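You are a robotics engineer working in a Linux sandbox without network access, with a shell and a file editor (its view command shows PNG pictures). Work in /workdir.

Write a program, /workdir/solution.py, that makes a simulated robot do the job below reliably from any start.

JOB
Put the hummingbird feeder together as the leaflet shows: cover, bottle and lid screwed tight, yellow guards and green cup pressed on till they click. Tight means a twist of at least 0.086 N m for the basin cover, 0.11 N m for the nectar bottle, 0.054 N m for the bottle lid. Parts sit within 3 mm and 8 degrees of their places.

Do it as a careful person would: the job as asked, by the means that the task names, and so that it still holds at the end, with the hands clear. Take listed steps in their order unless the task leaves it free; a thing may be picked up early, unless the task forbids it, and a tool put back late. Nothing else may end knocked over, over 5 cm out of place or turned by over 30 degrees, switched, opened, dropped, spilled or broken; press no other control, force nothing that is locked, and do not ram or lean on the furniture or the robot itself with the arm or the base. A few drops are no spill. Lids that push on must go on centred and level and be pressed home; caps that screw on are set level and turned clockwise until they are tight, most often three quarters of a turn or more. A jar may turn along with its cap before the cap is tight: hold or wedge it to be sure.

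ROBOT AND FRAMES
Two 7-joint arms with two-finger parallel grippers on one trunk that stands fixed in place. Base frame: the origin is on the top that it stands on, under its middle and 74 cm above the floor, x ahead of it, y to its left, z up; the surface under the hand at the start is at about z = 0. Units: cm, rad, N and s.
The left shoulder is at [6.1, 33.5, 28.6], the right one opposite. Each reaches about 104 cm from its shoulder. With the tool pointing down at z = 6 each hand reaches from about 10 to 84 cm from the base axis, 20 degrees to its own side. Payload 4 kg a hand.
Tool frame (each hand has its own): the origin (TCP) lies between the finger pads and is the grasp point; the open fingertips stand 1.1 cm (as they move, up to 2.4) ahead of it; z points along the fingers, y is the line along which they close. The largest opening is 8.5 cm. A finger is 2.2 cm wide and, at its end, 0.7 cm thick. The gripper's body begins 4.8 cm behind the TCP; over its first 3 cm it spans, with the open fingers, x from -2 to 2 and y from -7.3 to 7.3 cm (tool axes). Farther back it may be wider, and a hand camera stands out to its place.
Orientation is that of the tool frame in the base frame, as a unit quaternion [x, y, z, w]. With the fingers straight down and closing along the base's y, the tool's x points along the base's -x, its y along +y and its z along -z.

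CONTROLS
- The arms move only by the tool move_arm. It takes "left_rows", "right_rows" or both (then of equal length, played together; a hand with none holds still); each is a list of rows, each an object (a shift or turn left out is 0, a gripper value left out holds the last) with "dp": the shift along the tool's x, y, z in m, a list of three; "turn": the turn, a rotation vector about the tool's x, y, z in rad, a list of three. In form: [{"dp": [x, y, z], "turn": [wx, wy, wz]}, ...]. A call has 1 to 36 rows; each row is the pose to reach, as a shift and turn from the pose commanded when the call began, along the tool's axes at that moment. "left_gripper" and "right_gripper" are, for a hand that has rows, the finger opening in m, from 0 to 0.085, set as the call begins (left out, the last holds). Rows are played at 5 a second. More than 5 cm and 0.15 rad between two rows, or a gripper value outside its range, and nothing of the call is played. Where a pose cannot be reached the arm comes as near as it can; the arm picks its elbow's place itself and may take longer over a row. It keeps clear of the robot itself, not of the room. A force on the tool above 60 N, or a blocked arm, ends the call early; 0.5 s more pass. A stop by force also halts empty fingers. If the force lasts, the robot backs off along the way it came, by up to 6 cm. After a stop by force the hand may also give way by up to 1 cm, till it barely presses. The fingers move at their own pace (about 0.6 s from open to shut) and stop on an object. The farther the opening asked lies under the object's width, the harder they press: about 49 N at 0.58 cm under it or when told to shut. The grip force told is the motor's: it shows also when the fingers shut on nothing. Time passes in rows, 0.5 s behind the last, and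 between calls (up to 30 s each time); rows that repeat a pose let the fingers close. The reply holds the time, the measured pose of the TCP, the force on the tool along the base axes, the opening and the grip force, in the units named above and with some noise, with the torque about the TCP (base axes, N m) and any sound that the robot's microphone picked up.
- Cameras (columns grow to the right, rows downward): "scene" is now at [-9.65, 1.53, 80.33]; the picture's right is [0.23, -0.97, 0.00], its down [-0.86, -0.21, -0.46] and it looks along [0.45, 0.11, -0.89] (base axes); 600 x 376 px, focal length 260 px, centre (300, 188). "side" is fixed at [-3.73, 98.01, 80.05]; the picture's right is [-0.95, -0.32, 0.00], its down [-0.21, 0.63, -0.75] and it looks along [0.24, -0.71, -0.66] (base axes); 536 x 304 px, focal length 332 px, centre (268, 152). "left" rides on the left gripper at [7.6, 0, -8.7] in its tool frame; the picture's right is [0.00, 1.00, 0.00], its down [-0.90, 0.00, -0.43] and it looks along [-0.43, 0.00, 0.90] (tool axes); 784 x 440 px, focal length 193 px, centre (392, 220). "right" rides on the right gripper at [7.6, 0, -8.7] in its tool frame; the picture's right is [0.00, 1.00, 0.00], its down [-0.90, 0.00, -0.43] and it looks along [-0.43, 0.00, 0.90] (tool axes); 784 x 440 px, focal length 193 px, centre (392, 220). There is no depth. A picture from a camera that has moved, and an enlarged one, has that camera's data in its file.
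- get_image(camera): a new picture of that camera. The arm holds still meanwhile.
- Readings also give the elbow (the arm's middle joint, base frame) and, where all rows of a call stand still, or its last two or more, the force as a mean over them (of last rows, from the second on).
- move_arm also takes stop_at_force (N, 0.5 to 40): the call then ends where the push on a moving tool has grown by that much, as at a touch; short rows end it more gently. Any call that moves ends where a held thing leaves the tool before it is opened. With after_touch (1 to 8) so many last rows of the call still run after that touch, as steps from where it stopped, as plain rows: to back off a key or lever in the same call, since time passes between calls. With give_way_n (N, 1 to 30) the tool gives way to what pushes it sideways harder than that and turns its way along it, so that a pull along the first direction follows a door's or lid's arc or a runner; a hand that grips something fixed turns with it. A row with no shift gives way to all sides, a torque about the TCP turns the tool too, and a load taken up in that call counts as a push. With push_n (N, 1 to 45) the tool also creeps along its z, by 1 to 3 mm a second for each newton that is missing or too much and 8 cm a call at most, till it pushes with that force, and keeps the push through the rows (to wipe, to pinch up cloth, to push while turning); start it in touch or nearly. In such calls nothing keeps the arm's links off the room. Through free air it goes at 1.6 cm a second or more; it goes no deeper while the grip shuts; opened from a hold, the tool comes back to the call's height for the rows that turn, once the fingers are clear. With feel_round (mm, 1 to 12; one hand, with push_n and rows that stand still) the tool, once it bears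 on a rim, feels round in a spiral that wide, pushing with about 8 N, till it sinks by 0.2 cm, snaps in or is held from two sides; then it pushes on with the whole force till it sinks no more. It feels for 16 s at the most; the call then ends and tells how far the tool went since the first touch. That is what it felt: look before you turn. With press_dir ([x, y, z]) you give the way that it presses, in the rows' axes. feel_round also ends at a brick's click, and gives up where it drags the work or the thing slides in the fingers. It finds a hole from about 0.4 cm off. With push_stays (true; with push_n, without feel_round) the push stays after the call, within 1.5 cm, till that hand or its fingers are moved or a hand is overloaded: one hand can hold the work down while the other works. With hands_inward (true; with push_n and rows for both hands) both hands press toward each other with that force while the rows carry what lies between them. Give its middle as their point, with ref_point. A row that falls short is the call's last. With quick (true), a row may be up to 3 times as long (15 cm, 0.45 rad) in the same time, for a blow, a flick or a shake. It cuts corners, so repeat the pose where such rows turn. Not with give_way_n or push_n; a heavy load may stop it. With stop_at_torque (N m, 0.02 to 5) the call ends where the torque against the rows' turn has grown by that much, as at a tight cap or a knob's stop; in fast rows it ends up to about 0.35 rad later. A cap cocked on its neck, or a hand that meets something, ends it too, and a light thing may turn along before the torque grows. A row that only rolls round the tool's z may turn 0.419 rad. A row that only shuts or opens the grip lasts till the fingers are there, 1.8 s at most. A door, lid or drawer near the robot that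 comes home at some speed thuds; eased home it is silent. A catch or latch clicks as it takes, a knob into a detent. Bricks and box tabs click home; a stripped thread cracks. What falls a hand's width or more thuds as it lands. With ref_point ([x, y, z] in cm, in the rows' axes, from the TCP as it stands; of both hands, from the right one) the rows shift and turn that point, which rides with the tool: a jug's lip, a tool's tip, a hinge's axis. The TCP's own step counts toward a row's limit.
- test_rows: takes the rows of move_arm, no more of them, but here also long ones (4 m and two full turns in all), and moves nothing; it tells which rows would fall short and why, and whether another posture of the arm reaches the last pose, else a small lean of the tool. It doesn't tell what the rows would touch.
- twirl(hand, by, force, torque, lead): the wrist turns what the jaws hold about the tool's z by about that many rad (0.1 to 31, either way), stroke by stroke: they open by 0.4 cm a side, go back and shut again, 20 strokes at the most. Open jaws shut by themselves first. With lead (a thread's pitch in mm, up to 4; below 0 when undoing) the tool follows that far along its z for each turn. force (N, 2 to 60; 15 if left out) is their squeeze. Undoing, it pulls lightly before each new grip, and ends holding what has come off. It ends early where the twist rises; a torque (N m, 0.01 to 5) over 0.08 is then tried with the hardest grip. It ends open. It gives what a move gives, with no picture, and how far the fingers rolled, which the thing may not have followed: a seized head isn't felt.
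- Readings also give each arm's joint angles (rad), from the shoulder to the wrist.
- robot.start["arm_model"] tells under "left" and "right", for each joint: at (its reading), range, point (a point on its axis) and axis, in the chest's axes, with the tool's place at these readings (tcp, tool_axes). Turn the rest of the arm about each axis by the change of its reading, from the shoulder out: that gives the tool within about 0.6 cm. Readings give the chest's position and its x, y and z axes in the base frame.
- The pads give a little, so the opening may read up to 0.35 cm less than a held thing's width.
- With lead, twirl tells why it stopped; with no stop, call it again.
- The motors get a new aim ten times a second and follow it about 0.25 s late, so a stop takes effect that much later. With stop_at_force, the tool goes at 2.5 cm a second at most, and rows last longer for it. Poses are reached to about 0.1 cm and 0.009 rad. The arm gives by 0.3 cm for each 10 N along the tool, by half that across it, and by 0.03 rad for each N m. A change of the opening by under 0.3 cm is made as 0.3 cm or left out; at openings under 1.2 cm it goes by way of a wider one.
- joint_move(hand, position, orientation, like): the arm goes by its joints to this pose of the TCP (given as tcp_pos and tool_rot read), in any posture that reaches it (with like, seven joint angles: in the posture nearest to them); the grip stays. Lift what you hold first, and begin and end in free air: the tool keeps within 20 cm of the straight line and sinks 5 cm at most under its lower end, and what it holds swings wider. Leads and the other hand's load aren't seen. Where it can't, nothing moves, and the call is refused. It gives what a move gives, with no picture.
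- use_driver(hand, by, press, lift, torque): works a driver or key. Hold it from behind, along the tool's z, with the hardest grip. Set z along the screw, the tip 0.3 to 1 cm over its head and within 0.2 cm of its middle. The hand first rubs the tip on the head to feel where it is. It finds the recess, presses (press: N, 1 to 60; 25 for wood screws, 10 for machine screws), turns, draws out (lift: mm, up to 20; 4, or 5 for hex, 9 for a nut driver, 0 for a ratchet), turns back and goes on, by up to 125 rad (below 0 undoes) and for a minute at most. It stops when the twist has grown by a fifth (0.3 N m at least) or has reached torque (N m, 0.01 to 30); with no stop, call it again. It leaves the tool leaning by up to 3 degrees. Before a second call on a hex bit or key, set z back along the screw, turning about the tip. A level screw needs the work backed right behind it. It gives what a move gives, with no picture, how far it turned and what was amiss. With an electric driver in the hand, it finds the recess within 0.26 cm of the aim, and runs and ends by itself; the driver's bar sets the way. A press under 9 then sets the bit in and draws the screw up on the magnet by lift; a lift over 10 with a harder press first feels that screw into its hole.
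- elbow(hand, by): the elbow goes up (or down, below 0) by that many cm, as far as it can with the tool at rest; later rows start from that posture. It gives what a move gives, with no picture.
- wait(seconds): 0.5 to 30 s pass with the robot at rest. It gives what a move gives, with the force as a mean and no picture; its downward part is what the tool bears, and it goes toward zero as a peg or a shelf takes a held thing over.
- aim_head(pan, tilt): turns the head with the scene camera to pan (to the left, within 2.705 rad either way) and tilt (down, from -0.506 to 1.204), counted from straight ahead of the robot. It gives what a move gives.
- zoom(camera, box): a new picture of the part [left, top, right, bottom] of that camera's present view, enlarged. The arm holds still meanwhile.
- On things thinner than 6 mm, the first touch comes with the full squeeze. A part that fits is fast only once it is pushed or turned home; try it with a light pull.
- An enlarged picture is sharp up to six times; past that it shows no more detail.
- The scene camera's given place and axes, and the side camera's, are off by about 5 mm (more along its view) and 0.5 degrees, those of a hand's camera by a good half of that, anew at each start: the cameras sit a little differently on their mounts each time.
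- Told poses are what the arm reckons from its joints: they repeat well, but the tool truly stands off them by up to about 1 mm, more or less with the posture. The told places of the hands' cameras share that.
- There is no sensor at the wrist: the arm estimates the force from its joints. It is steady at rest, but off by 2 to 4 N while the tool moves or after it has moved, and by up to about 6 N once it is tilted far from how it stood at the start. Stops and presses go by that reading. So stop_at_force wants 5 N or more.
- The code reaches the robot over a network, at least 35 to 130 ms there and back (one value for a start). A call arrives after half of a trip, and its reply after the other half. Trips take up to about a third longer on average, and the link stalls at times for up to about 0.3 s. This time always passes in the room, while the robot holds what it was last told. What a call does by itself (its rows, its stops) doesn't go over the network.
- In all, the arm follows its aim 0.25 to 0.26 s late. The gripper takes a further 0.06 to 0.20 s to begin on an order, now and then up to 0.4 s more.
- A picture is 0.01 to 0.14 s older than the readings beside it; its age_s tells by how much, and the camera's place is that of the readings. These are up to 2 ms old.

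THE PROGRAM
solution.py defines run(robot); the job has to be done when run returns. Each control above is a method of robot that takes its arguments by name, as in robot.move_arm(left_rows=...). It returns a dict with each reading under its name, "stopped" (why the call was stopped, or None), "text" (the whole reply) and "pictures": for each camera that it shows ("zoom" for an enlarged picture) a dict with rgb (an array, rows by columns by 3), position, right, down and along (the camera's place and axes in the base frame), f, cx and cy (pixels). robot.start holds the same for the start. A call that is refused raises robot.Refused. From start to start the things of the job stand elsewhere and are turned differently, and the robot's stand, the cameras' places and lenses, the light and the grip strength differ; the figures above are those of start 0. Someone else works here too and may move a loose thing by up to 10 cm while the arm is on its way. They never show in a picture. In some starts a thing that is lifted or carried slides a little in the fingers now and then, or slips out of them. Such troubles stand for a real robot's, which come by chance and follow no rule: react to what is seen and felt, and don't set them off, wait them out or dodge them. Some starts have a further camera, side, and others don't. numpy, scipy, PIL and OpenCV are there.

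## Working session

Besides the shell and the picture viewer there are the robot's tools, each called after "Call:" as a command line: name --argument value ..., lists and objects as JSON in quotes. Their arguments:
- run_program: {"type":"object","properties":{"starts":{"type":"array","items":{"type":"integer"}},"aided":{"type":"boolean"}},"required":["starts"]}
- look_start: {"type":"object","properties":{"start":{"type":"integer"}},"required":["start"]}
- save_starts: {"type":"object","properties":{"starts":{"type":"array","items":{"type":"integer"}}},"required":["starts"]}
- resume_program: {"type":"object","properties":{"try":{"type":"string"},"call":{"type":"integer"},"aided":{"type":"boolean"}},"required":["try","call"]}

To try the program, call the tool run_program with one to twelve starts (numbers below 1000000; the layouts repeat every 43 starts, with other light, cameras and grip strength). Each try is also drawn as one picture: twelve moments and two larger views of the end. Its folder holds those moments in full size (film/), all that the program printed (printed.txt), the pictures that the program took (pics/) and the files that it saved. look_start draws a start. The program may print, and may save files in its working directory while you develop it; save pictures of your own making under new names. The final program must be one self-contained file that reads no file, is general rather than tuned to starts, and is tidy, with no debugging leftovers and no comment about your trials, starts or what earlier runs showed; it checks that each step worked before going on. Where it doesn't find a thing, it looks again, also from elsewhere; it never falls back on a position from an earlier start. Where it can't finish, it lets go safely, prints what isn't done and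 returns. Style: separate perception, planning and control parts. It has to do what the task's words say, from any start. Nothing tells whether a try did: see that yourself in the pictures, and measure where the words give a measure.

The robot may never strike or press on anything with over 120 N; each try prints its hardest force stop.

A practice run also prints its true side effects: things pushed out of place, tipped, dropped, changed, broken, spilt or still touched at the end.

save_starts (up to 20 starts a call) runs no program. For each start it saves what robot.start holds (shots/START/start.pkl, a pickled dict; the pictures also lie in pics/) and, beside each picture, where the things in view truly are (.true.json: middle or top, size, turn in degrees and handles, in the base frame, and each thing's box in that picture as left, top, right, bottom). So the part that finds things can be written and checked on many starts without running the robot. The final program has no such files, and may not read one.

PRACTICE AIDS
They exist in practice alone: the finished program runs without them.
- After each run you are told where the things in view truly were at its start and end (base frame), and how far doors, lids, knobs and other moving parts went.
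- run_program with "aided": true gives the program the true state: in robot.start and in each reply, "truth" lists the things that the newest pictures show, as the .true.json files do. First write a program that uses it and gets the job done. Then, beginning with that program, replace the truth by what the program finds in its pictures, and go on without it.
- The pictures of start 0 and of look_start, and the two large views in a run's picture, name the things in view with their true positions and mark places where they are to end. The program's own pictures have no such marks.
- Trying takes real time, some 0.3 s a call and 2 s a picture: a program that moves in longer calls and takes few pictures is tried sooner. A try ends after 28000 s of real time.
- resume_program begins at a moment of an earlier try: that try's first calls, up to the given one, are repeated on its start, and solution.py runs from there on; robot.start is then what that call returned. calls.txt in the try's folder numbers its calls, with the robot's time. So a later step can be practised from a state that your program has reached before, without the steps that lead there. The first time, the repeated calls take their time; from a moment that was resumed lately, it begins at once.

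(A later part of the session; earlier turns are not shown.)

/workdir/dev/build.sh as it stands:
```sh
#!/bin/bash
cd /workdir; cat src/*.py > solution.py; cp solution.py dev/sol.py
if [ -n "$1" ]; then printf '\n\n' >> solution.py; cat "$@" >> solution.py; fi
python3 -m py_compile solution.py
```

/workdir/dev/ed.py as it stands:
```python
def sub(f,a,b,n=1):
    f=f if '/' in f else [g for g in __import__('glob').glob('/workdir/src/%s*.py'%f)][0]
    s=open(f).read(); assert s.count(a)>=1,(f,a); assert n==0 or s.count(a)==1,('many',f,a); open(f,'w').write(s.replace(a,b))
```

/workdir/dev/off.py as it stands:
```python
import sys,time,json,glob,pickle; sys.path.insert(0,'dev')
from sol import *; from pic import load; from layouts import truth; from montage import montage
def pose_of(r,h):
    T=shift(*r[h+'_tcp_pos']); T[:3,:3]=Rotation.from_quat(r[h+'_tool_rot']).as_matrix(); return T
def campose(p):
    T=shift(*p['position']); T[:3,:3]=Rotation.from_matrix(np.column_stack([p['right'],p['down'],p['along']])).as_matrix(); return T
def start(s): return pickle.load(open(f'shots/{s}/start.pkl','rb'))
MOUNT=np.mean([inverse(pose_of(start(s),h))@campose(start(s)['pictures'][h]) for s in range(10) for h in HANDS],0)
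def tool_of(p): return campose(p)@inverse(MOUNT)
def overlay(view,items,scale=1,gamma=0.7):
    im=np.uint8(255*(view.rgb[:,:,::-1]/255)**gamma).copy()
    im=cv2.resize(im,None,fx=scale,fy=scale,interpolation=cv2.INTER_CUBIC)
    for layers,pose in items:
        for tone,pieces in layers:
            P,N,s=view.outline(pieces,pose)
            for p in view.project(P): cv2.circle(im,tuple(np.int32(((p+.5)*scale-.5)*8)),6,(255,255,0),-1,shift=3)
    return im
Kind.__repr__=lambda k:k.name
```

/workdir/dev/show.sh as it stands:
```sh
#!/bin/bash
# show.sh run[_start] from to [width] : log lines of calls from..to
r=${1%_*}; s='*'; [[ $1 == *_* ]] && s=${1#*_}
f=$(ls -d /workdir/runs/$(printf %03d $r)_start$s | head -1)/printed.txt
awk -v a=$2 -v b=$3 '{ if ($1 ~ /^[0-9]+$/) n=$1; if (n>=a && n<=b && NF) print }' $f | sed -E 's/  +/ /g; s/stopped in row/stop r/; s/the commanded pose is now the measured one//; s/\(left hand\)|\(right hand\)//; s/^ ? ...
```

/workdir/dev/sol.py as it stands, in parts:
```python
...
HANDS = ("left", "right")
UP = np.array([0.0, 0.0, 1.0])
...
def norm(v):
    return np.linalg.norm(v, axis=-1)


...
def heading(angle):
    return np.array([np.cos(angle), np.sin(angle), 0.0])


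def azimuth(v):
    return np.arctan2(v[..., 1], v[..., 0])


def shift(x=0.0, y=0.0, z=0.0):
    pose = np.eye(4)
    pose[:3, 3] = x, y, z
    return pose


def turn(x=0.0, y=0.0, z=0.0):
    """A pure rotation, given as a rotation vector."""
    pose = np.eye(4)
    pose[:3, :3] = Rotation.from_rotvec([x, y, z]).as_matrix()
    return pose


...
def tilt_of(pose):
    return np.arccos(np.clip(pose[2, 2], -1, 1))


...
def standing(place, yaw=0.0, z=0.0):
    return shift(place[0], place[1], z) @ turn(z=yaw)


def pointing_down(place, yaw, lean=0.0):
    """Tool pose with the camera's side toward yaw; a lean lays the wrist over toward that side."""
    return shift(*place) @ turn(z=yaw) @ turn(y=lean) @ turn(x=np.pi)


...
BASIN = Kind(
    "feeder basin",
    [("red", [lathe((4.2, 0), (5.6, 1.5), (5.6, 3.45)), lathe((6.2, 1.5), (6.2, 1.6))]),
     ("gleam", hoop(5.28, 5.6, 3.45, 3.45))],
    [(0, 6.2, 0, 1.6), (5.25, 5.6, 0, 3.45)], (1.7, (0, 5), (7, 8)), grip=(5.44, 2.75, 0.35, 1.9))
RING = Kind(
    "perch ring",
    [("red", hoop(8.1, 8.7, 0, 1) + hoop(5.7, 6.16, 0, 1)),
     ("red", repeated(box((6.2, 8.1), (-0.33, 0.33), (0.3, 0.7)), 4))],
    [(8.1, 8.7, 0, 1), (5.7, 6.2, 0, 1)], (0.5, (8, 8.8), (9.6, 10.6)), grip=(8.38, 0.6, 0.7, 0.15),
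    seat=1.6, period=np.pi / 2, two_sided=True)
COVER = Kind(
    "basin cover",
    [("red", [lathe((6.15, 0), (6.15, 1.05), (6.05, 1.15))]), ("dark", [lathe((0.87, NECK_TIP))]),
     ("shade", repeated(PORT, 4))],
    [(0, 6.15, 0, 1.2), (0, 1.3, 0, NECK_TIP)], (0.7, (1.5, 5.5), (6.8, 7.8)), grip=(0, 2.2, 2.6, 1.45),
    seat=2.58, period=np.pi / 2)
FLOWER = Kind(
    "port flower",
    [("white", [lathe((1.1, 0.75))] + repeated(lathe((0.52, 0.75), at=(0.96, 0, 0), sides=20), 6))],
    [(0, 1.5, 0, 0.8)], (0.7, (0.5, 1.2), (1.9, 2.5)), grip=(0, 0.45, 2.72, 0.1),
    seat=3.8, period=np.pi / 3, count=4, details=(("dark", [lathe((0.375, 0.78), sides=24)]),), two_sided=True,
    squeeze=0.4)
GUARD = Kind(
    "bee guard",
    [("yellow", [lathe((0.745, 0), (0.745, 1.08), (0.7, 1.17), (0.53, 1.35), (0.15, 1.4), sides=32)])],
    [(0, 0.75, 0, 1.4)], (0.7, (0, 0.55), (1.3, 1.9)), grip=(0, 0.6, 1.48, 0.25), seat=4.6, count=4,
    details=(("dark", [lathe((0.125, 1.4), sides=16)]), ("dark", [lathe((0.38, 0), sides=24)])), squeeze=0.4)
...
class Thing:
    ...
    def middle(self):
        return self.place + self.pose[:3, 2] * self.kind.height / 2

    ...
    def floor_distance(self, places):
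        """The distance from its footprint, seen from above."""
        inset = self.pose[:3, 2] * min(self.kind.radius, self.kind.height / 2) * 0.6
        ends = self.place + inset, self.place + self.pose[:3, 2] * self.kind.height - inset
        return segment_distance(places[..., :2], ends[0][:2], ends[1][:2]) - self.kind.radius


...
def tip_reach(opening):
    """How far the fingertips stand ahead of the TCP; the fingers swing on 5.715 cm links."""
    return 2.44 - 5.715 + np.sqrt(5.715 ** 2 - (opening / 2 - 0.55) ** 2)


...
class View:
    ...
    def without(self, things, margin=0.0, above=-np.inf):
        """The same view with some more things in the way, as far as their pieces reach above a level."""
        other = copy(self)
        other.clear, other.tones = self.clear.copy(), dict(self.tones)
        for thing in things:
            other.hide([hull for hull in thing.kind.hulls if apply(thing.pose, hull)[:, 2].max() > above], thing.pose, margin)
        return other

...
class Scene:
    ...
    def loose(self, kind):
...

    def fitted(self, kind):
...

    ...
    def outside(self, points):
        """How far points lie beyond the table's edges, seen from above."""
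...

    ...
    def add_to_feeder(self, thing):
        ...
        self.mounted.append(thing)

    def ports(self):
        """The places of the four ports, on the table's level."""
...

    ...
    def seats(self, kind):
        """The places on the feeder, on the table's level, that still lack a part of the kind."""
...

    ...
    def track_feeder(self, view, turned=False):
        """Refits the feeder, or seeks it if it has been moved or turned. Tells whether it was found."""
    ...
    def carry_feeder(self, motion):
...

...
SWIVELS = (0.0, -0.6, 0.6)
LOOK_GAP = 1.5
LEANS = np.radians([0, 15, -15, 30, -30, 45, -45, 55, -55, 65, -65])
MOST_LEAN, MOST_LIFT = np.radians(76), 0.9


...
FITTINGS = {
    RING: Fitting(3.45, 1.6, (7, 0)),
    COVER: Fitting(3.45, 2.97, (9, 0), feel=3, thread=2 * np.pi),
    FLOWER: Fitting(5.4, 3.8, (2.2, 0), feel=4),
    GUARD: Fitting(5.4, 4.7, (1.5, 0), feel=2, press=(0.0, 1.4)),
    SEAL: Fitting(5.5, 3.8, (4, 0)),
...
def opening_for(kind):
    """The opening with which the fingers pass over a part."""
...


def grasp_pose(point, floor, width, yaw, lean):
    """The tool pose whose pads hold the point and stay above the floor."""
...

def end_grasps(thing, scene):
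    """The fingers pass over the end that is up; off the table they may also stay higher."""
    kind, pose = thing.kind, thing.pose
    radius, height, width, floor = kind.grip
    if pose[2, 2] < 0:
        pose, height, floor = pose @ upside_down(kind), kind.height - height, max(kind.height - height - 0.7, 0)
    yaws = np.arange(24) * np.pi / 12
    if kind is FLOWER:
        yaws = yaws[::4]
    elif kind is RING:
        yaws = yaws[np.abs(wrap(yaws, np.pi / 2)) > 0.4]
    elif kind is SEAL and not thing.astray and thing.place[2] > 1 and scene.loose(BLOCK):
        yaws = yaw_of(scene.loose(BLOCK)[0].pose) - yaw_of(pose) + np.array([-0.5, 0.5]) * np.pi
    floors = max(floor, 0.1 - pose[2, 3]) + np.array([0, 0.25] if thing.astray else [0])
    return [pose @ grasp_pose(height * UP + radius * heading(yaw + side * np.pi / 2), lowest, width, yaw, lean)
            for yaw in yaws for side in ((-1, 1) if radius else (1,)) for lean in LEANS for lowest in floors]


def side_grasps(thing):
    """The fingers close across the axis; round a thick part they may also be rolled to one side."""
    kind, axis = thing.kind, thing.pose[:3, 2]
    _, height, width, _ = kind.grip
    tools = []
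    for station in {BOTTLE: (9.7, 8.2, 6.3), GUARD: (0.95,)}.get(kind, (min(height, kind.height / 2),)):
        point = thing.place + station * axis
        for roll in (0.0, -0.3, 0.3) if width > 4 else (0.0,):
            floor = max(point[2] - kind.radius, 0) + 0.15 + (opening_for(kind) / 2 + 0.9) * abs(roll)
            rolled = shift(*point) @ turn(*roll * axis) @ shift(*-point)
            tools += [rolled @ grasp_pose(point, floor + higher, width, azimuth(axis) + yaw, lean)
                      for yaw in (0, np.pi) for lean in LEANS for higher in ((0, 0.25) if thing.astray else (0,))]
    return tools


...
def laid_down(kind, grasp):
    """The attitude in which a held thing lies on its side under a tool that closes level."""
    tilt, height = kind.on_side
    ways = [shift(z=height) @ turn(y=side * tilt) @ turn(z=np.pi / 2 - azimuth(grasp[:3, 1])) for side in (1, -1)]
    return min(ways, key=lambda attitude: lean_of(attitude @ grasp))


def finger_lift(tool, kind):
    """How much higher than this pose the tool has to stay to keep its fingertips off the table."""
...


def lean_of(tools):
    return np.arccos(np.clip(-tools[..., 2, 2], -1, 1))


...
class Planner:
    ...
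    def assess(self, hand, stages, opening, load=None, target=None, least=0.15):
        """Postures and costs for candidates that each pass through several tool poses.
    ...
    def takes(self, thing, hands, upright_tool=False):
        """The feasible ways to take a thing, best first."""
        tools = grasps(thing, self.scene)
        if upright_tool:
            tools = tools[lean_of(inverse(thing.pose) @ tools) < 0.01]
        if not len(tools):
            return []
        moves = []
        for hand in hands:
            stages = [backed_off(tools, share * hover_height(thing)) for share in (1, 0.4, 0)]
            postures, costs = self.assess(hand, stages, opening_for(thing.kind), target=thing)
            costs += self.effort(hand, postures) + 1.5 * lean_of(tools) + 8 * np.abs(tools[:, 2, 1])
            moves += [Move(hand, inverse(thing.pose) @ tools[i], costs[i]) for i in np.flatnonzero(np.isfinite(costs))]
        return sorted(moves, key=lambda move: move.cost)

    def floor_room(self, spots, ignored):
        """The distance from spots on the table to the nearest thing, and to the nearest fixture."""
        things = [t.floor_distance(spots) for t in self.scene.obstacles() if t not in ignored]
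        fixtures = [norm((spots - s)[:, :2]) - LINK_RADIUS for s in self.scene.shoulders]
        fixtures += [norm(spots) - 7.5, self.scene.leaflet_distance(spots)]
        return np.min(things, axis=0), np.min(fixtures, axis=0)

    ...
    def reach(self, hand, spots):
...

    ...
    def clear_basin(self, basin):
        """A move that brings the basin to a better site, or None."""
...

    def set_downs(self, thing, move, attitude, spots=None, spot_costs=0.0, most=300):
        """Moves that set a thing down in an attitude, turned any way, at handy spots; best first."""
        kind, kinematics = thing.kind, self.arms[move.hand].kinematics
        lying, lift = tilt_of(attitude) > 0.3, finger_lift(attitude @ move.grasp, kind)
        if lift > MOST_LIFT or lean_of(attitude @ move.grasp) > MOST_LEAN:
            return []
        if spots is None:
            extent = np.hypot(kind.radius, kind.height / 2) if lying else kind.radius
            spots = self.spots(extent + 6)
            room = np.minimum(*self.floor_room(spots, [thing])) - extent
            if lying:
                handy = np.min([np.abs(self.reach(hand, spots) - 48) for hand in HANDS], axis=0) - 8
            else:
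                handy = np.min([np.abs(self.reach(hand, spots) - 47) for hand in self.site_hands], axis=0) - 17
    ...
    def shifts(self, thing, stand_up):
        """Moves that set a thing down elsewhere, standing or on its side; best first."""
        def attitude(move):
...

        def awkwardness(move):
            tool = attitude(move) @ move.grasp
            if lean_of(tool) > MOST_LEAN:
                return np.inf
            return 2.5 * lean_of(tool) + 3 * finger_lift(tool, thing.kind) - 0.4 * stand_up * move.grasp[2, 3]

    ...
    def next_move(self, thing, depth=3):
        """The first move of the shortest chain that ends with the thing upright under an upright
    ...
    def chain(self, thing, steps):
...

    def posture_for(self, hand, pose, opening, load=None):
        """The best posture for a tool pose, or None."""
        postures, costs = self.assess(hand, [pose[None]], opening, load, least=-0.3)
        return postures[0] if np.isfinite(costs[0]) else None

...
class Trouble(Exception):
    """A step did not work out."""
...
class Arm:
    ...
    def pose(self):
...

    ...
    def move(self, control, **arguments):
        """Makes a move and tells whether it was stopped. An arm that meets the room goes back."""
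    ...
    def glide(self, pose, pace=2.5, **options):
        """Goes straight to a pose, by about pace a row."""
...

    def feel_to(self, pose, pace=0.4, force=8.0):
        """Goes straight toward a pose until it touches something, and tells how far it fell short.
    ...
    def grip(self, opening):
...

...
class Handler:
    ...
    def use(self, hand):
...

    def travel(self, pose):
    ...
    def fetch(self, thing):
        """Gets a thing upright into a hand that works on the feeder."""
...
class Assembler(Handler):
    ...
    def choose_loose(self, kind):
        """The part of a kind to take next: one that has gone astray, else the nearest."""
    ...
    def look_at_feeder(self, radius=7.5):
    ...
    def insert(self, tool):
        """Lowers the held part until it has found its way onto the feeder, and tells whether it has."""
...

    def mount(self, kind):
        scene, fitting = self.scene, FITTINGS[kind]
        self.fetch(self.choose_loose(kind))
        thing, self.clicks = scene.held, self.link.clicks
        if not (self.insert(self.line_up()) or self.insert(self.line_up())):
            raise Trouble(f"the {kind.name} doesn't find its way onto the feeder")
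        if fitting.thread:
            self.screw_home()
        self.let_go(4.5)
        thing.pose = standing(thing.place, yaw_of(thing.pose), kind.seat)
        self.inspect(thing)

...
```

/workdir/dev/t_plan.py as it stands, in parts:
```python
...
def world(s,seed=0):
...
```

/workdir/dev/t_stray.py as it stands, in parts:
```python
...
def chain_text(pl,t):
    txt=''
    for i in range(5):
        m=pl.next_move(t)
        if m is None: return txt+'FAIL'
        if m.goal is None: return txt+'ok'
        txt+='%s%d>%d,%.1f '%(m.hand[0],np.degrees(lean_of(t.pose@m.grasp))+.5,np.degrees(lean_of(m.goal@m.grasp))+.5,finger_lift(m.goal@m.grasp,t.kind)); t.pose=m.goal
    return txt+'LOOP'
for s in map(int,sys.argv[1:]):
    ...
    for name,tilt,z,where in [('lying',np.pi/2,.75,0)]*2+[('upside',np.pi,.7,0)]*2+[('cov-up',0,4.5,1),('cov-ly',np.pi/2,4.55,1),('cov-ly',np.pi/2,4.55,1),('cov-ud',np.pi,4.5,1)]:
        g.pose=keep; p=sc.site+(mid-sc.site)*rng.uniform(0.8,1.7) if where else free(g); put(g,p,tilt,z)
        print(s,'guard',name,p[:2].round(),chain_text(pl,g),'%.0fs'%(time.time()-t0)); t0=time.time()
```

```bash
cd /workdir && cat > /tmp/e3.py <<'EOF'
import sys; sys.path.insert(0,'dev')
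from ed import sub
sub('45','''def end_grasps(thing, scene):
    """The fingers pass over the end that is up; off the table they may also stay higher."""''','''def margins(thing):
    """By how much the fingertips may stay higher than usual, to pass over what a stray part lies against."""
    return np.arange(0, min(thing.kind.height / 2, 0.7), 0.3) if thing.astray else np.zeros(1)


def end_grasps(thing, scene):
    """The fingers pass over the end that is up."""''')
sub('45','''np.array([0, 0.25] if thing.astray else [0])''','''margins(thing)''')
sub('45','''    """The fingers close across the axis; round a thick part they may also be rolled to one side."""''','''    """The fingers close across the axis, or also along it on a guard, which is as long as it is wide.
    Round a thick part they may be rolled to one side."""''')
sub('45','''                      for yaw in (0, np.pi) for lean in LEANS for higher in ((0, 0.25) if thing.astray else (0,))]
    return tools''','''                      for yaw in (0, np.pi) for lean in LEANS for higher in margins(thing)[:2]]
    if kind is GUARD:
        tools += [grasp_pose(thing.middle, thing.middle[2] - 0.6 + higher, width, azimuth(axis) + yaw, lean)
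                  for yaw in (-np.pi / 2, np.pi / 2) for lean in LEANS for higher in margins(thing)[:2]]
    return tools''')
sub('45','''    """The attitude in which a held thing lies on its side under a tool that closes level."""
    tilt, height = kind.on_side
    ways = [shift(z=height) @ turn(y=side * tilt) @ turn(z=np.pi / 2 - azimuth(grasp[:3, 1])) for side in (1, -1)]
    return min(ways, key=lambda attitude: lean_of(attitude @ grasp))
''','''    """The attitude in which a held thing lies on its side with the tool as nearly upright as can be."""
    tilt, height = kind.on_side
    downward = grasp[:3, 2] + 0.01 * grasp[:3, 0]
    return shift(z=height) @ turn(y=tilt) @ turn(z=-azimuth(downward))
''')
sub('45','''            postures, costs = self.assess(hand, stages, opening_for(thing.kind), target=thing)
''','''            postures, costs = self.assess(hand, stages, opening_for(thing.kind), None, thing, -0.1 if thing.astray else 0.15)
''')
sub('45','''        if lift > MOST_LIFT or lean_of(attitude @ move.grasp) > MOST_LEAN:
''','''        if not lets_down(attitude @ move.grasp, kind):
''')
sub('45','''            if lean_of(tool) > MOST_LEAN:
                return np.inf''','''            if not lets_down(tool, thing.kind):
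                return np.inf''')
sub('45','''def lean_of(tools):''','''def lets_down(tool, kind):
    """Whether a part can be set down on the table with the tool in this pose."""
    return lean_of(tool) < np.radians(76) and abs(tool[2, 1]) < 0.35 and finger_lift(tool, kind) < 0.9


def lean_of(tools):''')
sub('45','''MOST_LEAN, MOST_LIFT = np.radians(76), 0.9
''','')
sub('45','''    def posture_for(self''','''    def feeder_push(self, thing):
        """A hand and its tool's pose at the perch ring, from which a push along x takes the feeder
        away from a thing that lies too close to it; or None."""
        site = self.scene.site
        yaws = azimuth(site - thing.middle) + np.linspace(-1.1, 1.1, 9)
        ways = np.array([heading(yaw) for yaw in yaws])
        starts = np.array([pointing_down(site - (RING.radius + 2) * way + (1.85 + tip_reach(PUSH_OPENING)) * UP, yaw)
                           for way, yaw in zip(ways, yaws)])
        goals = site + PUSH_LENGTH * ways
        room, fixed_room = self.floor_room(goals, self.scene.mounted + [thing])
        crowding = np.maximum(12 - room, 0) + 2 * np.maximum(12 - fixed_room, 0) - 0.7 * thing.floor_distance(goals)
        crowding += 2 * np.maximum(self.scene.outside(goals) + 12, 0)
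        crowding += np.maximum(np.min([np.abs(self.reach(hand, goals) - 46.5) for hand in HANDS], axis=0) - 16, 0)
        best = []
        for hand in HANDS:
            costs = self.assess(hand, [shift(z=5) @ starts, starts], PUSH_OPENING)[1] + crowding
            best.append((costs.min(), hand, starts[np.argmin(costs)]))
        cost, hand, start = min(best, key=lambda choice: choice[0])
        return (hand, start) if np.isfinite(cost) else None

    def posture_for(self''')
sub('45','''LOOK_GAP = 1.5
''','''LOOK_GAP = 1.5
PUSH_OPENING, PUSH_LENGTH = 4.0, 7.0
''')
sub('45','''        return np.min(things, axis=0), np.min(fixtures, axis=0)''','''        return np.min(things + [np.full(len(spots), 99.0)], axis=0), np.min(fixtures, axis=0)''')
sub('60','''    def mount(self, kind):
        scene, fitting = self.scene, FITTINGS[kind]
        self.fetch(self.choose_loose(kind))
''','''    def make_room(self, thing):
        """Pushes the feeder aside with the fingertips if a thing lies too close to it to be taken."""
        scene = self.scene
        beside = thing.middle[2] < RING.seat + 0.5 and thing.floor_distance(scene.site) < RING.radius + 4
        if not (beside and scene.fitted(COVER)) or self.planner.next_move(thing):
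            return
        push = self.planner.feeder_push(thing)
        if push is None:
            raise Trouble(f"the {thing.kind.name} lies too close to the feeder")
        hand, start = push
        self.use(hand)
        self.arm.grip(PUSH_OPENING)
        self.travel(shift(z=5) @ start)
        if self.arm.feel_to(start) < 0.4:
            pushed = PUSH_LENGTH - self.arm.feel_to(start @ shift(x=PUSH_LENGTH + 0.9))
            scene.carry_feeder(shift(*max(pushed, 0) * start[:3, 0]))
        self.arm.glide(self.arm.pose @ shift(x=-1))
        self.arm.glide(shift(z=8) @ self.arm.pose)
        scene.track_feeder(self.look_at_feeder(12).without(scene.tower))

    def mount(self, kind):
        scene, fitting = self.scene, FITTINGS[kind]
        thing = self.choose_loose(kind)
        self.make_room(thing)
        self.fetch(thing)
''')
sub('60','''        thing, self.clicks = scene.held, self.link.clicks
''','''        self.clicks = self.link.clicks
''')
sub('dev/t_stray.py',"        if m is None: return txt+'FAIL'","        if m is None:\n            p=pl.feeder_push(t) if t.middle[2]<2.1 and 'push' not in txt else None\n            if p is None: return txt+'FAIL r%.1f'%norm((t.middle-pl.scene.site)[:2])\n            txt+='push(r%.1f) '%norm((t.middle-pl.scene.site)[:2]); pl.scene.carry_feeder(shift(*7*p[1][:3,0])); continue")
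sub('dev/t_stray.py',"g.pose=keep; p=sc.site","g.pose=keep; ports=sc.ports(); mid=(ports[0]+ports[1])/2; p=sc.site")
sub('dev/t_stray.py',"rng.uniform(0.8,1.7)","rng.uniform(0.7,1.8)")
EOF
python3 /tmp/e3.py && dev/build.sh && (python3 dev/t_stray.py 0 3 > /tmp/stray.txt 2>&1 &) ; python3 dev/t_stray.py 8 1 ; sleep 5; cat /tmp/stray.txt
```

```text
8 flower edge l0>0,0.0 r55>35,0.8 ok 2s
8 flower cover ok 0s
8 flower ring l38>15,0.0 ok 1s
8 flower port ok 0s
8 guard lying [ 34. -28.] l0>0,0.0 r30>60,0.6 ok 3s
8 guard lying [ 32. -28.] l55>35,0.1 ok 1s
8 guard upside [47. -7.] push(r10.0) FAIL r17.0 13s
8 guard upside [ 28. -26.] l30>60,0.9 l45>45,0.4 ok 5s
8 guard cov-up [ 38. -18.] ok 0s
8 guard cov-ly [ 39. -18.] l15>1,0.0 r55>35,0.1 ok 5s
8 guard cov-ly [ 38. -18.] FAIL r3.1 0s
8 guard cov-ud [ 38. -18.] FAIL r3.5 3s
1 flower edge push(r22.2) FAIL r29.0 3s
1 flower cover ok 0s
1 flower ring FAIL r2.2 0s
1 flower port ok 0s
1 guard lying [17. 25.] l45>45,0.4 ok 1s
1 guard lying [11. 15.] r30>60,0.6 ok 1s
1 guard upside [11. 14.] r65>25,0.0 r55>35,0.1 ok 7s
1 guard upside [13. 16.] r65>25,0.0 r55>35,0.1 ok 4s
1 guard cov-up [26. 16.] ok 0s
1 guard cov-ly [24. 15.] r15>1,0.0 r55>35,0.1 ok 3s
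1 guard cov-ly [26. 17.] r0>0,0.0 l30>60,0.6 ok 3s
1 guard cov-ud [25. 16.] l65>25,0.0 l30>60,0.6 ok 4s
0 flower edge push(r21.5) FAIL r28.3 0s
0 flower cover ok 0s
0 flower ring ok 0s
0 flower port ok 0s
0 guard lying [34.  4.] r55>35,0.1 ok 1s
0 guard lying [27. 14.] l45>45,0.4 ok 1s
0 guard upside [33. 13.] r55>35,0.3 l45>45,0.4 ok 5s
0 guard upside [42. 21.] r55>35,0.3 l30>60,0.6 ok 4s
0 guard cov-up [23. 22.] ok 0s
0 guard cov-ly [25. 23.] r45>45,0.0 r55>35,0.1 ok 3s
0 guard cov-ly [25. 23.] l55>35,0.1 ok 1s
0 guard cov-ud [25. 24.] l65>25,0.0 r30>60,0.6 ok 4s
3 flower edge r0>0,0.0 l55>35,0.8 ok 1s
3 flower cover ok 0s
3 flower ring ok 0s
3 flower port ok 0s
3 guard lying [47. 15.] l45>45,0.4 ok 1s
3 guard lying [46. 10.] push(r10.1) l55>35,0.1 ok 1s
3 guard upside [47. 18.] l65>25,0.0 r55>35,0.1 ok 3s
3 guard upside [47.  3.] l65>25,0.0 l55>35,0.1 ok 4s
3 guard cov-up [58. -6.] ok 0s
3 guard cov-ly [59. -8.] l65>25,0.0 ok 1s
3 guard cov-ly [59. -8.] l65>25,0.0 ok 1s
3 guard cov-ud [59. -8.] l65>25,0.0 r30>60,0.6 ok 4s
```

```bash
cd /workdir && cat > /tmp/t1.py <<'EOF'
import sys; sys.path.insert(0,'dev')
from t_plan import *
s=8
sc,pl,arms=world(s); basin=sc.loose(BASIN)[0]; m=pl.clear_basin(basin)
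if m: basin.pose=m.goal
sc.mounted=[basin]
for k in (RING,COVER): sc.add_to_feeder(sc.loose(k)[0])
for t in sc.loose(FLOWER): t.pose=standing(sc.seats(FLOWER)[0]); sc.add_to_feeder(t)
g=sc.loose(GUARD)[0]
g.pose=shift(47,-7,1.4)@turn(x=np.pi); print(sc.site, [(t.kind,t.middle.round()) for t in sc.things if t not in sc.mounted], sc.shoulders)
sc.carry_feeder(shift(*7*pl.feeder_push(g)[1][:3,0])); print(sc.site, pl.site_hands)
for m in pl.shifts(g,False)[:12]:
    now=g.pose; g.pose=m.goal
    T=pl.takes(g,HANDS)
    print(m.hand,round(m.cost,1),np.degrees(lean_of(now@m.grasp)).round(),m.goal[:2,3].round(),np.degrees(azimuth(m.goal[:3,2])).round(),sorted({(t.hand[0],int(np.degrees(lean_of(t.grasp))+.5)) for t in T if lean_of(t.grasp)<1.4}),[ (x.hand,x.goal[:2,3].round()) for x in pl.shifts(g,True)][:2], pl.chain(g,1) is not None)
    g.pose=now
EOF
python3 /tmp/t1.py
```

```text
[ 40. -14.   0.] [(seal ring, array([39.,  8.,  2.])), (bee guard, array([47., -7.,  1.])), (bee guard, array([33., -0.,  1.])), (bee guard, array([ -4., -11.,   1.])), (bee guard, array([33., 17.,  1.])), (nectar bottle, array([25.,  9.,  3.])), (bottle lid, array([25., -6.,  1.])), (ant moat, array([  8., -17.,   2.])), (drying block, array([39.,  8.,  1.]))] [array([ 6.  , 33.  , 28.57]), array([  6.  , -33.  ,  28.57])]
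[ 35.05025253 -18.94974747   0.        ] ['left', 'right']
right 4.1 55.0 [48. -7.] -60.0 [('l', 75), ('r', 75)] [] False
right 4.1 55.0 [47. -6.] 0.0 [('l', 75), ('r', 75)] [] False
right 4.1 55.0 [48. -7.] -60.0 [('l', 75), ('r', 75)] [] False
right 4.1 55.0 [47. -6.] 0.0 [('l', 75), ('r', 75)] [] False
left 4.2 55.0 [45. -6.] 0.0 [('l', 60), ('l', 75), ('r', 60), ('r', 75)] [] False
left 4.2 55.0 [47. -6.] 0.0 [('l', 75), ('r', 75)] [] False
right 4.2 55.0 [48. -7.] -60.0 [('l', 75), ('r', 75)] [] False
right 4.2 55.0 [47. -6.] 0.0 [('l', 75), ('r', 75)] [] False
left 4.6 55.0 [45. -6.] 0.0 [('l', 60), ('l', 75), ('r', 60), ('r', 75)] [] False
left 4.6 55.0 [47. -6.] 0.0 [('l', 75), ('r', 75)] [] False
left 4.5 55.0 [45. -6.] 0.0 [('l', 60), ('l', 75), ('r', 60), ('r', 75)] [] False
left 4.5 55.0 [47. -6.] 0.0 [('l', 75), ('r', 75)] [] False
```

```bash
cd /workdir && cat > /tmp/e4.py <<'EOF'
import sys; sys.path.insert(0,'dev')
from ed import sub
sub('45','''        turned_over = abs(tilt_of(thing.pose) - (0 if stand_up else np.pi / 2)) > 0.6
        moves = []
        for hand in HANDS:
            for move in [move for move in takes if move.hand == hand][:3]:
                moves += self.set_downs(thing, move, attitude(move))[:2 if turned_over else 4]
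        return sorted(moves, key=lambda move: move.cost + 0.8 * awkwardness(move))
''','''        moves, distinct = [], []
        for hand in HANDS:
            for move in [move for move in takes if move.hand == hand][:3]:
                moves += self.set_downs(thing, move, attitude(move))[:60]
        for move in sorted(moves, key=lambda move: move.cost + 0.8 * awkwardness(move)):
            if all(norm(move.goal[:3, 3] - other.goal[:3, 3]) + 8 * norm(move.goal[:3, 2] - other.goal[:3, 2]) > 7
                   for other in distinct):
                distinct.append(move)
        return distinct
''')
sub('45','''"""Moves that set a thing down elsewhere, standing or on its side; best first."""''','''"""Moves that set a thing down in various other places, standing or on its side; best first."""''')
sub('45','''stand_up=thing.upright or steps == 1)[:6]:''','''stand_up=thing.upright or steps == 1)[:8]:''')
EOF
python3 /tmp/e4.py && dev/build.sh && (python3 dev/t_stray.py 8 1 4 > /tmp/stray.txt 2>&1 &) ; python3 dev/t_plan.py 2>&1 | cut -c1-200 > /tmp/plan.txt; grep -c . /tmp/plan.txt; grep -E "FAIL|NO|STUCK" /tmp/plan.txt; grep -E "FAIL|push|LOOP" /tmp/stray.txt; awk '{print $NF}' /tmp/plan.txt | sort -n | tail -3
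```

```text
43
15 site [19. 19.] STUCK r room 12.1| cover:l0>0(2) flower:c4 guard:l0>0(1) bottle:l15>15(2)l45>45(4) moat:r45>36(3) 6s
28 site [13. 16.] STUCK r room 11.1| cover:l0>0(2) bottle:r45>45(4) lid:l0>0(1) moat:r0>0(3)r45>36(3) 6s
8 guard cov-ly [ 43. -13.] FAIL r3.1 0s
6s
6s
6s
```

```bash
cd /workdir
dev/build.sh dev/log.py
```

```text
(no output)
```

Call:
run_program --starts '[1,34,5,22]' --aided true

```text
start 1: the program ran to its end; ended at 613 s after 355 calls; force stops 0; side effects: none; picture: runs/056_start1/film.png
truly, at the start (base frame, cm): feeder basin middle [18.5, 26.9, 1.7], turned -90.0 degrees; perch ring middle [30.0, 46.5, 0.5], turned 177.0 degrees; port flower middle [15.8, -11.4, 0.4], turned 163.0 degrees; port flower middle [34.7, 31.3, 0.4], turned 170.0 degrees; port flower middle [29.4, 20.1, 0.4], turned -73.0 degrees; port flower middle [35.6, 20.8, 0.4], turned -107.0 degrees; seal ring middle [43.1, 15.9, 1.5], turned -85.0 degrees; basin cover middle [20.5, 72.0, 1.5], turned 7.0 degrees; bee guard middle [17.0, 15.7, 0.7], turned -97.0 degrees; bee guard middle [34.7, -24.5, 0.7], turned -31.0 degrees; bee guard middle [34.1, 15.0, 0.7], turned 42.0 degrees; bee guard middle [35.5, -15.6, 0.7], turned 68.0 degrees; nectar bottle middle [25.9, -15.4, 2.6], turned 157.0 degrees; bottle lid middle [31.4, 0.6, 1.2], turned -135.0 degrees; ant moat middle [52.3, -3.9, 2.4], turned -120.0 degrees; leaflet middle [55.2, 50.6, 13.3], turned -98.0 degrees
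truly, at the end (base frame, cm): feeder basin middle [48.5, -18.0, 1.7], turned -143.0 degrees; perch ring middle [48.6, -18.0, 2.1], turned -48.0 degrees; port flower middle [44.3, -19.1, 4.2], turned 32.0 degrees; port flower middle [52.7, -16.9, 4.2], turned -122.0 degrees; port flower middle [49.6, -22.3, 4.2], turned 28.0 degrees; port flower middle [47.4, -13.8, 4.2], turned -177.0 degrees; seal ring middle [43.1, 15.9, 1.5], turned -85.0 degrees; basin cover middle [48.5, -18.0, 4.0], turned -75.0 degrees; bee guard middle [52.8, -16.9, 5.3], turned -3.0 degrees; bee guard middle [25.1, 18.3, 0.7], turned 143.0 degrees; bee guard middle [49.6, -22.3, 5.3], turned 23.0 degrees; nectar bottle middle [25.9, -15.4, 2.6], turned 157.0 degrees; bottle lid middle [31.4, 0.6, 1.2], turned -135.0 degrees; ant moat middle [52.3, -3.9, 2.4], turned -120.0 degrees
etch guard [25.07 18.35] z0.75 y144 t90.0 s1.80 TRUE [25.1, 18.3] y143.0 t90 z[-0.2, 1.6]
 354  592.4    < next_move Move(right c5.1 lean35 goal [26. 18.  0.])  (1.1s cpu)
 354  592.4    !! TROUBLE fetch the right arm has no clear way
Not done: bee guard, seal ring, nectar bottle, bottle lid, ant moat; the right arm has no clear way.
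 354  592.4  > empty_hand
 355  613.1    . r J  [32.72, -7.89, 76.1] F [0.7, 2.6, 0.1] Tz -0.26 w 2.31 g 0.0 q3,7 0.086 0.002 
                                                                                                                                                                                                                                                                                                                                                                                                                                                                                                                                                                                                                                                                                                                                                                                                                                                                                                                                                                                                                                                                                                                                                                                                                                                                                                                                                                                                                                                                                                                                                            
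TROUBLES ['59 the fingers missed the perch ring', '125 what the right hand held slipped out of it', '142 what the right hand held slipped out of it', '344 what the right hand held slipped out of it', '354 the right arm has no clear way', '354 the right arm has no clear way', '354 the right arm has no clear way', '354 the right arm has no clear way', '354 the right arm has no clear way', '354 the right arm has no clear way', '354 the right arm has no clear way', '354 the right arm has no clear way']
END calls 355 t 613.1 mounted 9

start 34: the program ran to its end; ended at 909 s after 581 calls; force stops 0; side effects: none; picture: runs/056_start34/film.png
truly, at the start (base frame, cm): feeder basin middle [40.6, 51.3, 1.7], turned -106.0 degrees; perch ring middle [55.7, 30.6, 0.5], turned -63.0 degrees; port flower middle [33.6, 15.1, 0.4], turned -101.0 degrees; port flower middle [33.0, 27.5, 0.4], turned -64.0 degrees; port flower middle [0.5, -9.8, 0.4], turned -176.0 degrees; port flower middle [31.5, 2.4, 0.4], turned 65.0 degrees; seal ring middle [40.3, 2.0, 1.5], turned -121.0 degrees; basin cover middle [65.7, 58.2, 1.5], turned 110.0 degrees; bee guard middle [25.5, 3.4, 0.7], turned 83.0 degrees; bee guard middle [48.9, 8.0, 0.7], turned 19.0 degrees; bee guard middle [38.6, 11.5, 0.7], turned 59.0 degrees; bee guard middle [35.5, 7.5, 0.7], turned 19.0 degrees; nectar bottle middle [5.3, 12.7, 2.6], turned -144.0 degrees; bottle lid middle [45.7, 14.0, 1.2], turned -42.0 degrees; ant moat middle [20.9, -3.0, 2.4], turned 132.0 degrees; drying block middle [40.3, 2.0, 0.7], turned -121.0 degrees
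truly, at the end (base frame, cm): feeder basin middle [40.8, 51.5, 1.7], turned -140.0 degrees; perch ring middle [40.8, 51.6, 2.1], turned -65.0 degrees; port flower middle [39.8, 47.3, 4.2], turned 0.0 degrees; port flower middle [36.6, 52.6, 4.2], turned -13.0 degrees; port flower middle [41.8, 55.8, 4.2], turned 154.0 degrees; port flower middle [45.1, 50.5, 4.2], turned -150.0 degrees; seal ring middle [40.9, 51.6, 5.1], turned -55.0 degrees; basin cover middle [40.8, 51.5, 4.0], turned 77.0 degrees; bee guard middle [39.8, 47.3, 5.3], turned -85.0 degrees; bee guard middle [45.1, 50.5, 5.3], turned 63.0 degrees; bee guard middle [41.8, 55.8, 5.3], turned 77.0 degrees; bee guard middle [36.5, 52.6, 5.3], turned -133.0 degrees; nectar bottle middle [5.3, 12.7, 2.6], turned -144.0 degrees; bottle lid middle [45.7, 14.0, 1.2], turned -42.0 degrees; ant moat middle [20.9, -3.0, 2.4], turned 132.0 degrees
TRUE [40.9, 51.6] y-55.0 t23 z[4.0, 6.2] 
 580  904.3     !! TROUBLE close_on the fingers missed the seal ring
Not done: seal ring, nectar bottle, bottle lid, ant moat; the fingers missed the seal ring.
 580  904.3  > empty_hand
 581  909.3    . l J  [42.67, 32.91, 76.07] F [1.5, 2.4, -1.0] Tz -0.32 w 4.92 g 0.0 q3,7 -0.073 -0.005 
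                                                                                                                                                                                                                                                                                                                                                                                                                                                                                                                                                                                                                                                                                                                                                                                                                                                                                                                                                                                                                                                                                                                                                                                                                                                                                                                                                                                                                                                                                                                                                            
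TROUBLES ['38 what the left hand held slipped out of it', '75 what the left hand held slipped out of it', "255 the bee guard isn't where it was between the fingers", "300 the bee guard isn't where it was between the fingers", "318 the bee guard isn't where it was between the fingers", "336 the bee guard isn't where it was between the fingers", "352 the bee guard isn't where it was between the fingers", "368 the bee guard isn't where it was between the fingers", "435 the seal ring doesn't sit in its place", '452 the fingers missed the seal ring', '468 the fingers missed the seal ring', '484 the fingers missed the seal ring']
END calls 581 t 909.3 mounted 11

start 5: the program ran to its end; ended at 1294 s after 1283 calls; force stops 0; side effects: none; picture: runs/056_start5/film.png
truly, at the start (base frame, cm): feeder basin middle [34.4, 21.0, 1.7], turned 149.0 degrees; perch ring middle [36.4, 45.2, 0.5], turned 117.0 degrees; port flower middle [28.0, -0.4, 0.4], turned -55.0 degrees; port flower middle [19.2, -23.6, 0.4], turned 61.0 degrees; port flower middle [30.9, 6.3, 0.4], turned -83.0 degrees; port flower middle [18.6, -0.4, 0.4], turned -172.0 degrees; seal ring middle [39.6, 2.4, 1.5], turned -95.0 degrees; basin cover middle [32.9, 67.2, 1.5], turned 29.0 degrees; bee guard middle [13.7, 30.2, 0.7], turned 51.0 degrees; bee guard middle [13.3, -2.6, 0.7], turned 31.0 degrees; bee guard middle [24.1, 7.0, 0.7], turned 103.0 degrees; bee guard middle [37.7, -28.5, 0.7], turned 166.0 degrees; nectar bottle middle [47.1, -13.6, 2.6], turned 22.0 degrees; bottle lid middle [17.2, 17.9, 1.2], turned -62.0 degrees; ant moat middle [7.0, -8.8, 2.4], turned -146.0 degrees; drying block middle [39.6, 2.4, 0.7], turned -95.0 degrees
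truly, at the end (base frame, cm): feeder basin middle [34.3, 20.8, 1.7], turned 127.0 degrees; perch ring middle [34.4, 20.8, 2.1], turned 98.0 degrees; port flower middle [38.5, 19.6, 4.2], turned -56.0 degrees; port flower middle [33.1, 16.6, 4.2], turned 169.0 degrees; port flower middle [35.5, 25.0, 4.2], turned -103.0 degrees; port flower middle [30.2, 22.0, 4.2], turned 158.0 degrees; seal ring middle [34.3, 20.8, 4.0], turned -61.0 degrees; basin cover middle [34.3, 20.8, 4.0], turned -16.0 degrees; bee guard middle [35.5, 25.0, 5.3], turned -36.0 degrees; bee guard middle [33.1, 16.6, 5.3], turned 147.0 degrees; bee guard middle [30.1, 22.0, 5.3], turned 89.0 degrees; bee guard middle [38.6, 19.6, 5.3], turned -138.0 degrees; nectar bottle middle [45.9, -14.0, 6.3], turned 121.0 degrees; bottle lid middle [17.2, 17.9, 1.2], turned -62.0 degrees; ant moat middle [7.0, -8.8, 2.4], turned -146.0 degrees
12 14.78] z2.55 y5 t114.2 s0.10 TRUE [45.9, -14.0] y121.0 t0 z[0.0, 12.5]  
1282 1286.7    !! TROUBLE track_down the nectar bottle is not where it was
Not done: nectar bottle, bottle lid, ant moat; the nectar bottle is not where it was.
1282 1286.7  > empty_hand
1283 1294.2    . r J  [32.74, -7.9, 76.07] F [-0.4, 1.9, -1.7] Tz -0.33 w 6.57 g 0.1 q3,7 0.049 0.009 stops so far: 1
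                                                                                                                                                                                                                                                                                                                                                                                                                                                                                                                                                                                                                                                                                                                                                                                                                                                                                                                                                                                                                                                                                                                                                                                                                                                                                                                                                                                                                                                                                                                                                            
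TROUBLES ["267 the bee guard isn't where it was between the fingers", "283 the bee guard isn't where it was between the fingers", '365 the nectar bottle is not where it was', '398 the nectar bottle is not where it was', '437 the nectar bottle is not where it was', '472 the nectar bottle is not where it was', '584 the nectar bottle is not where it was', '724 the nectar bottle is not where it was', '864 the nectar bottle is not where it was', '1003 the nectar bottle is not where it was', '1143 the nectar bottle is not where it was', '1282 the nectar bottle is not where it was']
END calls 1283 t 1294.2 mounted 12

start 22: the program ran to its end; ended at 874 s after 531 calls; force stops 0; side effects: feeder bottle is still touched; picture: runs/056_start22/film.png
truly, at the start (base frame, cm): feeder basin middle [67.7, 15.3, 1.7], turned -47.0 degrees; perch ring middle [69.9, -5.8, 0.5], turned 168.0 degrees; port flower middle [42.0, 13.9, 0.4], turned -120.0 degrees; port flower middle [16.6, 4.0, 0.4], turned 63.0 degrees; port flower middle [15.5, -20.0, 0.4], turned 88.0 degrees; port flower middle [41.9, -26.3, 0.4], turned 80.0 degrees; seal ring middle [31.5, -4.9, 1.5], turned -148.0 degrees; basin cover middle [94.0, 0.9, 1.5], turned 33.0 degrees; bee guard middle [34.5, -15.0, 0.7], turned 70.0 degrees; bee guard middle [48.6, -11.9, 0.7], turned 31.0 degrees; bee guard middle [34.5, -22.9, 0.7], turned -178.0 degrees; bee guard middle [27.1, 22.5, 0.7], turned 72.0 degrees; nectar bottle middle [26.3, -22.1, 2.6], turned -81.0 degrees; bottle lid middle [47.5, 1.4, 1.2], turned -177.0 degrees; ant moat middle [12.0, -11.3, 2.4], turned 134.0 degrees; drying block middle [31.5, -4.9, 0.7], turned -148.0 degrees
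truly, at the end (base frame, cm): feeder basin middle [34.0, 8.2, 2.7], turned 54.0 degrees; perch ring middle [34.1, 8.2, 3.1], turned 84.0 degrees; port flower middle [30.2, 5.9, 5.2], turned -103.0 degrees; port flower middle [31.5, 11.9, 5.2], turned 3.0 degrees; port flower middle [36.3, 4.6, 5.2], turned -100.0 degrees; port flower middle [37.6, 10.6, 5.3], turned 33.0 degrees; seal ring middle [34.0, 8.2, 5.0], turned 169.0 degrees; basin cover middle [34.0, 8.2, 5.1], turned -57.0 degrees; bee guard middle [31.6, 11.9, 6.3], turned 117.0 degrees; bee guard middle [30.3, 5.9, 6.3], turned 107.0 degrees; bee guard middle [36.4, 4.5, 6.4], turned -73.0 degrees; bee guard middle [37.7, 10.6, 6.4], turned 0.0 degrees; nectar bottle middle [33.9, 8.2, 12.2], turned -180.0 degrees; bottle lid middle [47.5, 1.4, 1.2], turned -177.0 degrees; ant moat middle [12.0, -11.3, 2.4], turned 134.0 degrees; drying block middle [31.5, -4.9, 0.7], turned -148.0 degrees
ommanded pose now lies on the row's line, as far along as the tool got
 531  874.0      . l 1r  [33.72, 8.9, 17.55] F [2.9, 1.3, -4.8] Tz 0.13 w 5.0 g 50.1 q3,7 -0.168 0.684 
 531  874.0    !! TROUBLE set_down something is in the way of the nectar bottle
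The hands are not clear: something is in the way of the nectar bottle.
                                                                                                                                                                                                                                                                                                                                                                                                                                                                                                                                                                                                                                                                                                                                                                                                                                                                                                                                                                                                                                                                                                                                                                                                                                                                                                                                                                                                                                                                                                                                                            
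TROUBLES ['69 what the right hand held slipped out of it', '295 what the left hand held slipped out of it', "415 the nectar bottle isn't where it was between the fingers", '423 something is in the way of the nectar bottle', '429 something is in the way of the nectar bottle', '435 something is in the way of the nectar bottle', '441 something is in the way of the nectar bottle', '447 something is in the way of the nectar bottle', '453 something is in the way of the nectar bottle', '459 something is in the way of the nectar bottle', '465 something is in the way of the nectar bottle', '471 something is in the way of the nectar bottle']
END calls 531 t 874.0 mounted 12
```

```bash
cd /workdir && dev/show.sh 56_1 44 62 210 | head -60; echo ......; dev/show.sh 56_1 343 354 210 | head -32
```

```text
44 . l J [38.34,47.96,11.59] F [-0.4,3.2,1.0] Tz 0.08 w 1.52 g 0.0 
45 . l J [38.39,47.93,8.62] F [-3.3,1.0,1.6] Tz -0.02 w 1.52 g 0.1 
45 > confirm ring [30.17 46.21] z0.00 y42 t0.0 s1.77 TRUE [30.0,46.5] y177.0 t0 z[0.0,1.0]
46 < update 
 ring [29.88 46.46] z0.00 y42 t0.0 s1.77 TRUE [30.0,46.5] y177.0 t0 z[0.0,1.0] missing [] 
46 < next_move Move(left c3.5 lean0 goal [18. 4. 0.]) 
46 > close_on ring [29.88 46.46] z0.00 y42 t0.0 s1.77 TRUE [30.0,46.5] y177.0 t0 z[0.0,1.0] P([ 7.26 -4.19 2.59] y60)
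47 . l 1r [38.06,48.25,8.58] F [-1.9,2.7,-1.5] Tz -0.04 w 1.52 g 0.1 
48 . l 9r {saf: 12} [38.11,48.18,4.16] F [-2.3,2.5,-1.2] Tz -0.01 w 1.52 g 0.0 
49 . l 4r {saf: 10} [38.09,48.21,3.36] F [-2.6,1.7,0.9] Tz 0.1 w 1.52 g 0.1 stop r 4 : the force on the tool changed by as much as was asked; the commanded pose now lies on the rows line,as far along as the too
50 . l 2r {saf: 10} [38.1,48.21,3.36] F [-2.1,-0.4,2.0] Tz 0.09 w 1.52 g 0.1 stop r 2 : the force on the tool changed by as much as was asked; the commanded pose now lies on the rows line,as far along as the to
51 . l 3r [38.08,48.22,8.58] F [-1.9,2.8,-1.5] Tz -0.21 w 1.52 g 0.1 
51 > track_down ring [29.88 46.46] z0.00 y42 t0.0 s1.77 TRUE [34.7,52.8] y177.0 t0 z[0.0,1.0]
52 . l J [28.03,33.17,22.02] F [-1.8,1.5,-0.1] Tz -0.14 w 1.52 g 0.0 
54 . l J [40.39,54.77,21.94] F [-0.7,1.6,-2.0] Tz 0.0 w 1.52 g 0.0 
55 < likely_spots [[34.5,52.7,0.3],[47.7,47.5,0.3]] 
56 . l J [33.7,41.22,16.99] F [-1.3,1.5,-1.6] Tz 0.02 w 1.52 g 0.1 
58 . l J [43.93,59.14,16.95] F [-2.0,1.6,-0.5] Tz -0.12 w 1.52 g 0.0 
59 < examine ring [34.52 52.82] z0.00 y-138 t0.0 s0.72 TRUE [34.7,52.8] y177.0 t0 z[0.0,1.0] (2.2s cpu)
59 < track_down None ring [34.52 52.82] z0.00 y-138 t0.0 s1.77 TRUE [34.7,52.8] y177.0 t0 z[0.0,1.0] (2.9s cpu)
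59 !! TROUBLE close_on the fingers missed the perch ring
59 > empty_hand
59 > mount perch ring
59 > fetch ring [34.52 52.82] z0.00 y-138 t0.0 s1.77 TRUE [34.7,52.8] y177.0 t0 z[0.0,1.0]
59 < next_move Move(left c3.7 lean0 goal [18. 4. 0.]) 
60 . l J [37.06,60.8,8.61] F [-2.0,0.3,-0.7] Tz 0.11 w 1.52 g 0.1 
60 > confirm ring [34.52 52.82] z0.00 y-138 t0.0 s1.77 TRUE [34.7,52.8] y177.0 t0 z[0.0,1.0]
61 < update 
 ring [34.56 52.7 ] z0.00 y-138 t0.0 s1.77 TRUE [34.7,52.8] y177.0 t0 z[0.0,1.0] missing [] 
61 < next_move Move(left c3.7 lean0 goal [18. 4. 0.]) (1.0s cpu)
61 > close_on ring [34.56 52.7 ] z0.00 y-138 t0.0 s1.77 TRUE [34.7,52.8] y177.0 t0 z[0.0,1.0] P([-7.26 -4.19 2.59] y-60)
62 . l 1r [37.19,60.7,8.61] F [-2.1,1.0,-0.2] Tz 0.1 w 1.52 g 0.0 
......
343 . r 5r [33.99,14.99,8.67] F [-0.1,0.2,-0.8] Tz -0.12 w 1.49 g 20.7 
343 > line_up
344 . r J [37.86,9.92,9.51] F [1.9,0.5,0.9] Tz -0.01 w 1.06 g 0.0 stopped : the held thing left the tool; 
344 !! TROUBLE line_up what the right hand held slipped out of it
344 > empty_hand
345 . r 2r {gripper: 0.0233} [37.72,10.02,9.52] F [1.4,0.7,0.2] Tz 0.0 w 2.31 g 0.1 
346 . r 3r [37.66,9.97,12.53] F [0.2,-0.1,0.5] Tz -0.1 w 2.31 g 0.1 
346 > track_down guard [37.94 9.89] z6.80 y-22 t0.7 s1.80 TRUE [25.1,18.3] y143.0 t90 z[-0.2,1.6]
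347 . r J [36.09,-3.41,22.08] F [0.4,1.0,-0.5] Tz -0.08 w 2.31 g 0.1 
349 . r J [48.43,18.12,22.02] F [1.2,-0.3,-0.5] Tz 0.01 w 2.31 g 0.0 
350 < likely_spots [[25.4,18.0,1.1],[45.0,13.8,0.7],[43.0,15.8,1.9],[41.4,18.2,0.3]] 
351 . r J [33.26,14.34,9.8] F [1.2,0.6,0.0] Tz 0.01 w 2.31 g 0.1 
353 . r J [26.19,26.65,9.82] F [0.4,-0.8,0.0] Tz 0.0 w 2.31 g 0.1 
354 < examine guard [25.07 18.35] z0.75 y144 t90.0 s0.57 TRUE [25.1,18.3] y143.0 t90 z[-0.2,1.6] (1.0s cpu)
354 < track_down None guard [25.07 18.35] z0.75 y144 t90.0 s1.80 TRUE [25.1,18.3] y143.0 t90 z[-0.2,1.6] (2.1s cpu)
354 > mount bee guard
354 > fetch guard [25.07 18.35] z0.75 y144 t90.0 s1.80 TRUE [25.1,18.3] y143.0 t90 z[-0.2,1.6]
354 < next_move Move(right c5.1 lean35 goal [26. 18. 0.]) (1.0s cpu)
354 !! TROUBLE fetch the right arm has no clear way
354 > empty_hand
354 > mount bee guard
354 > fetch guard [25.07 18.35] z0.75 y144 t90.0 s1.80 TRUE [25.1,18.3] y143.0 t90 z[-0.2,1.6]
354 < next_move Move(right c5.1 lean35 goal [26. 18. 0.]) (1.1s cpu)
354 !! TROUBLE fetch the right arm has no clear way
354 > empty_hand
354 > mount bee guard
354 > fetch guard [25.07 18.35] z0.75 y144 t90.0 s1.80 TRUE [25.1,18.3] y143.0 t90 z[-0.2,1.6]
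354 < next_move Move(right c5.1 lean35 goal [26. 18. 0.]) (1.1s cpu)
354 !! TROUBLE fetch the right arm has no clear way
354 > empty_hand
354 > mount bee guard
354 > fetch guard [25.07 18.35] z0.75 y144 t90.0 s1.80 TRUE [25.1,18.3] y143.0 t90 z[-0.2,1.6]
```

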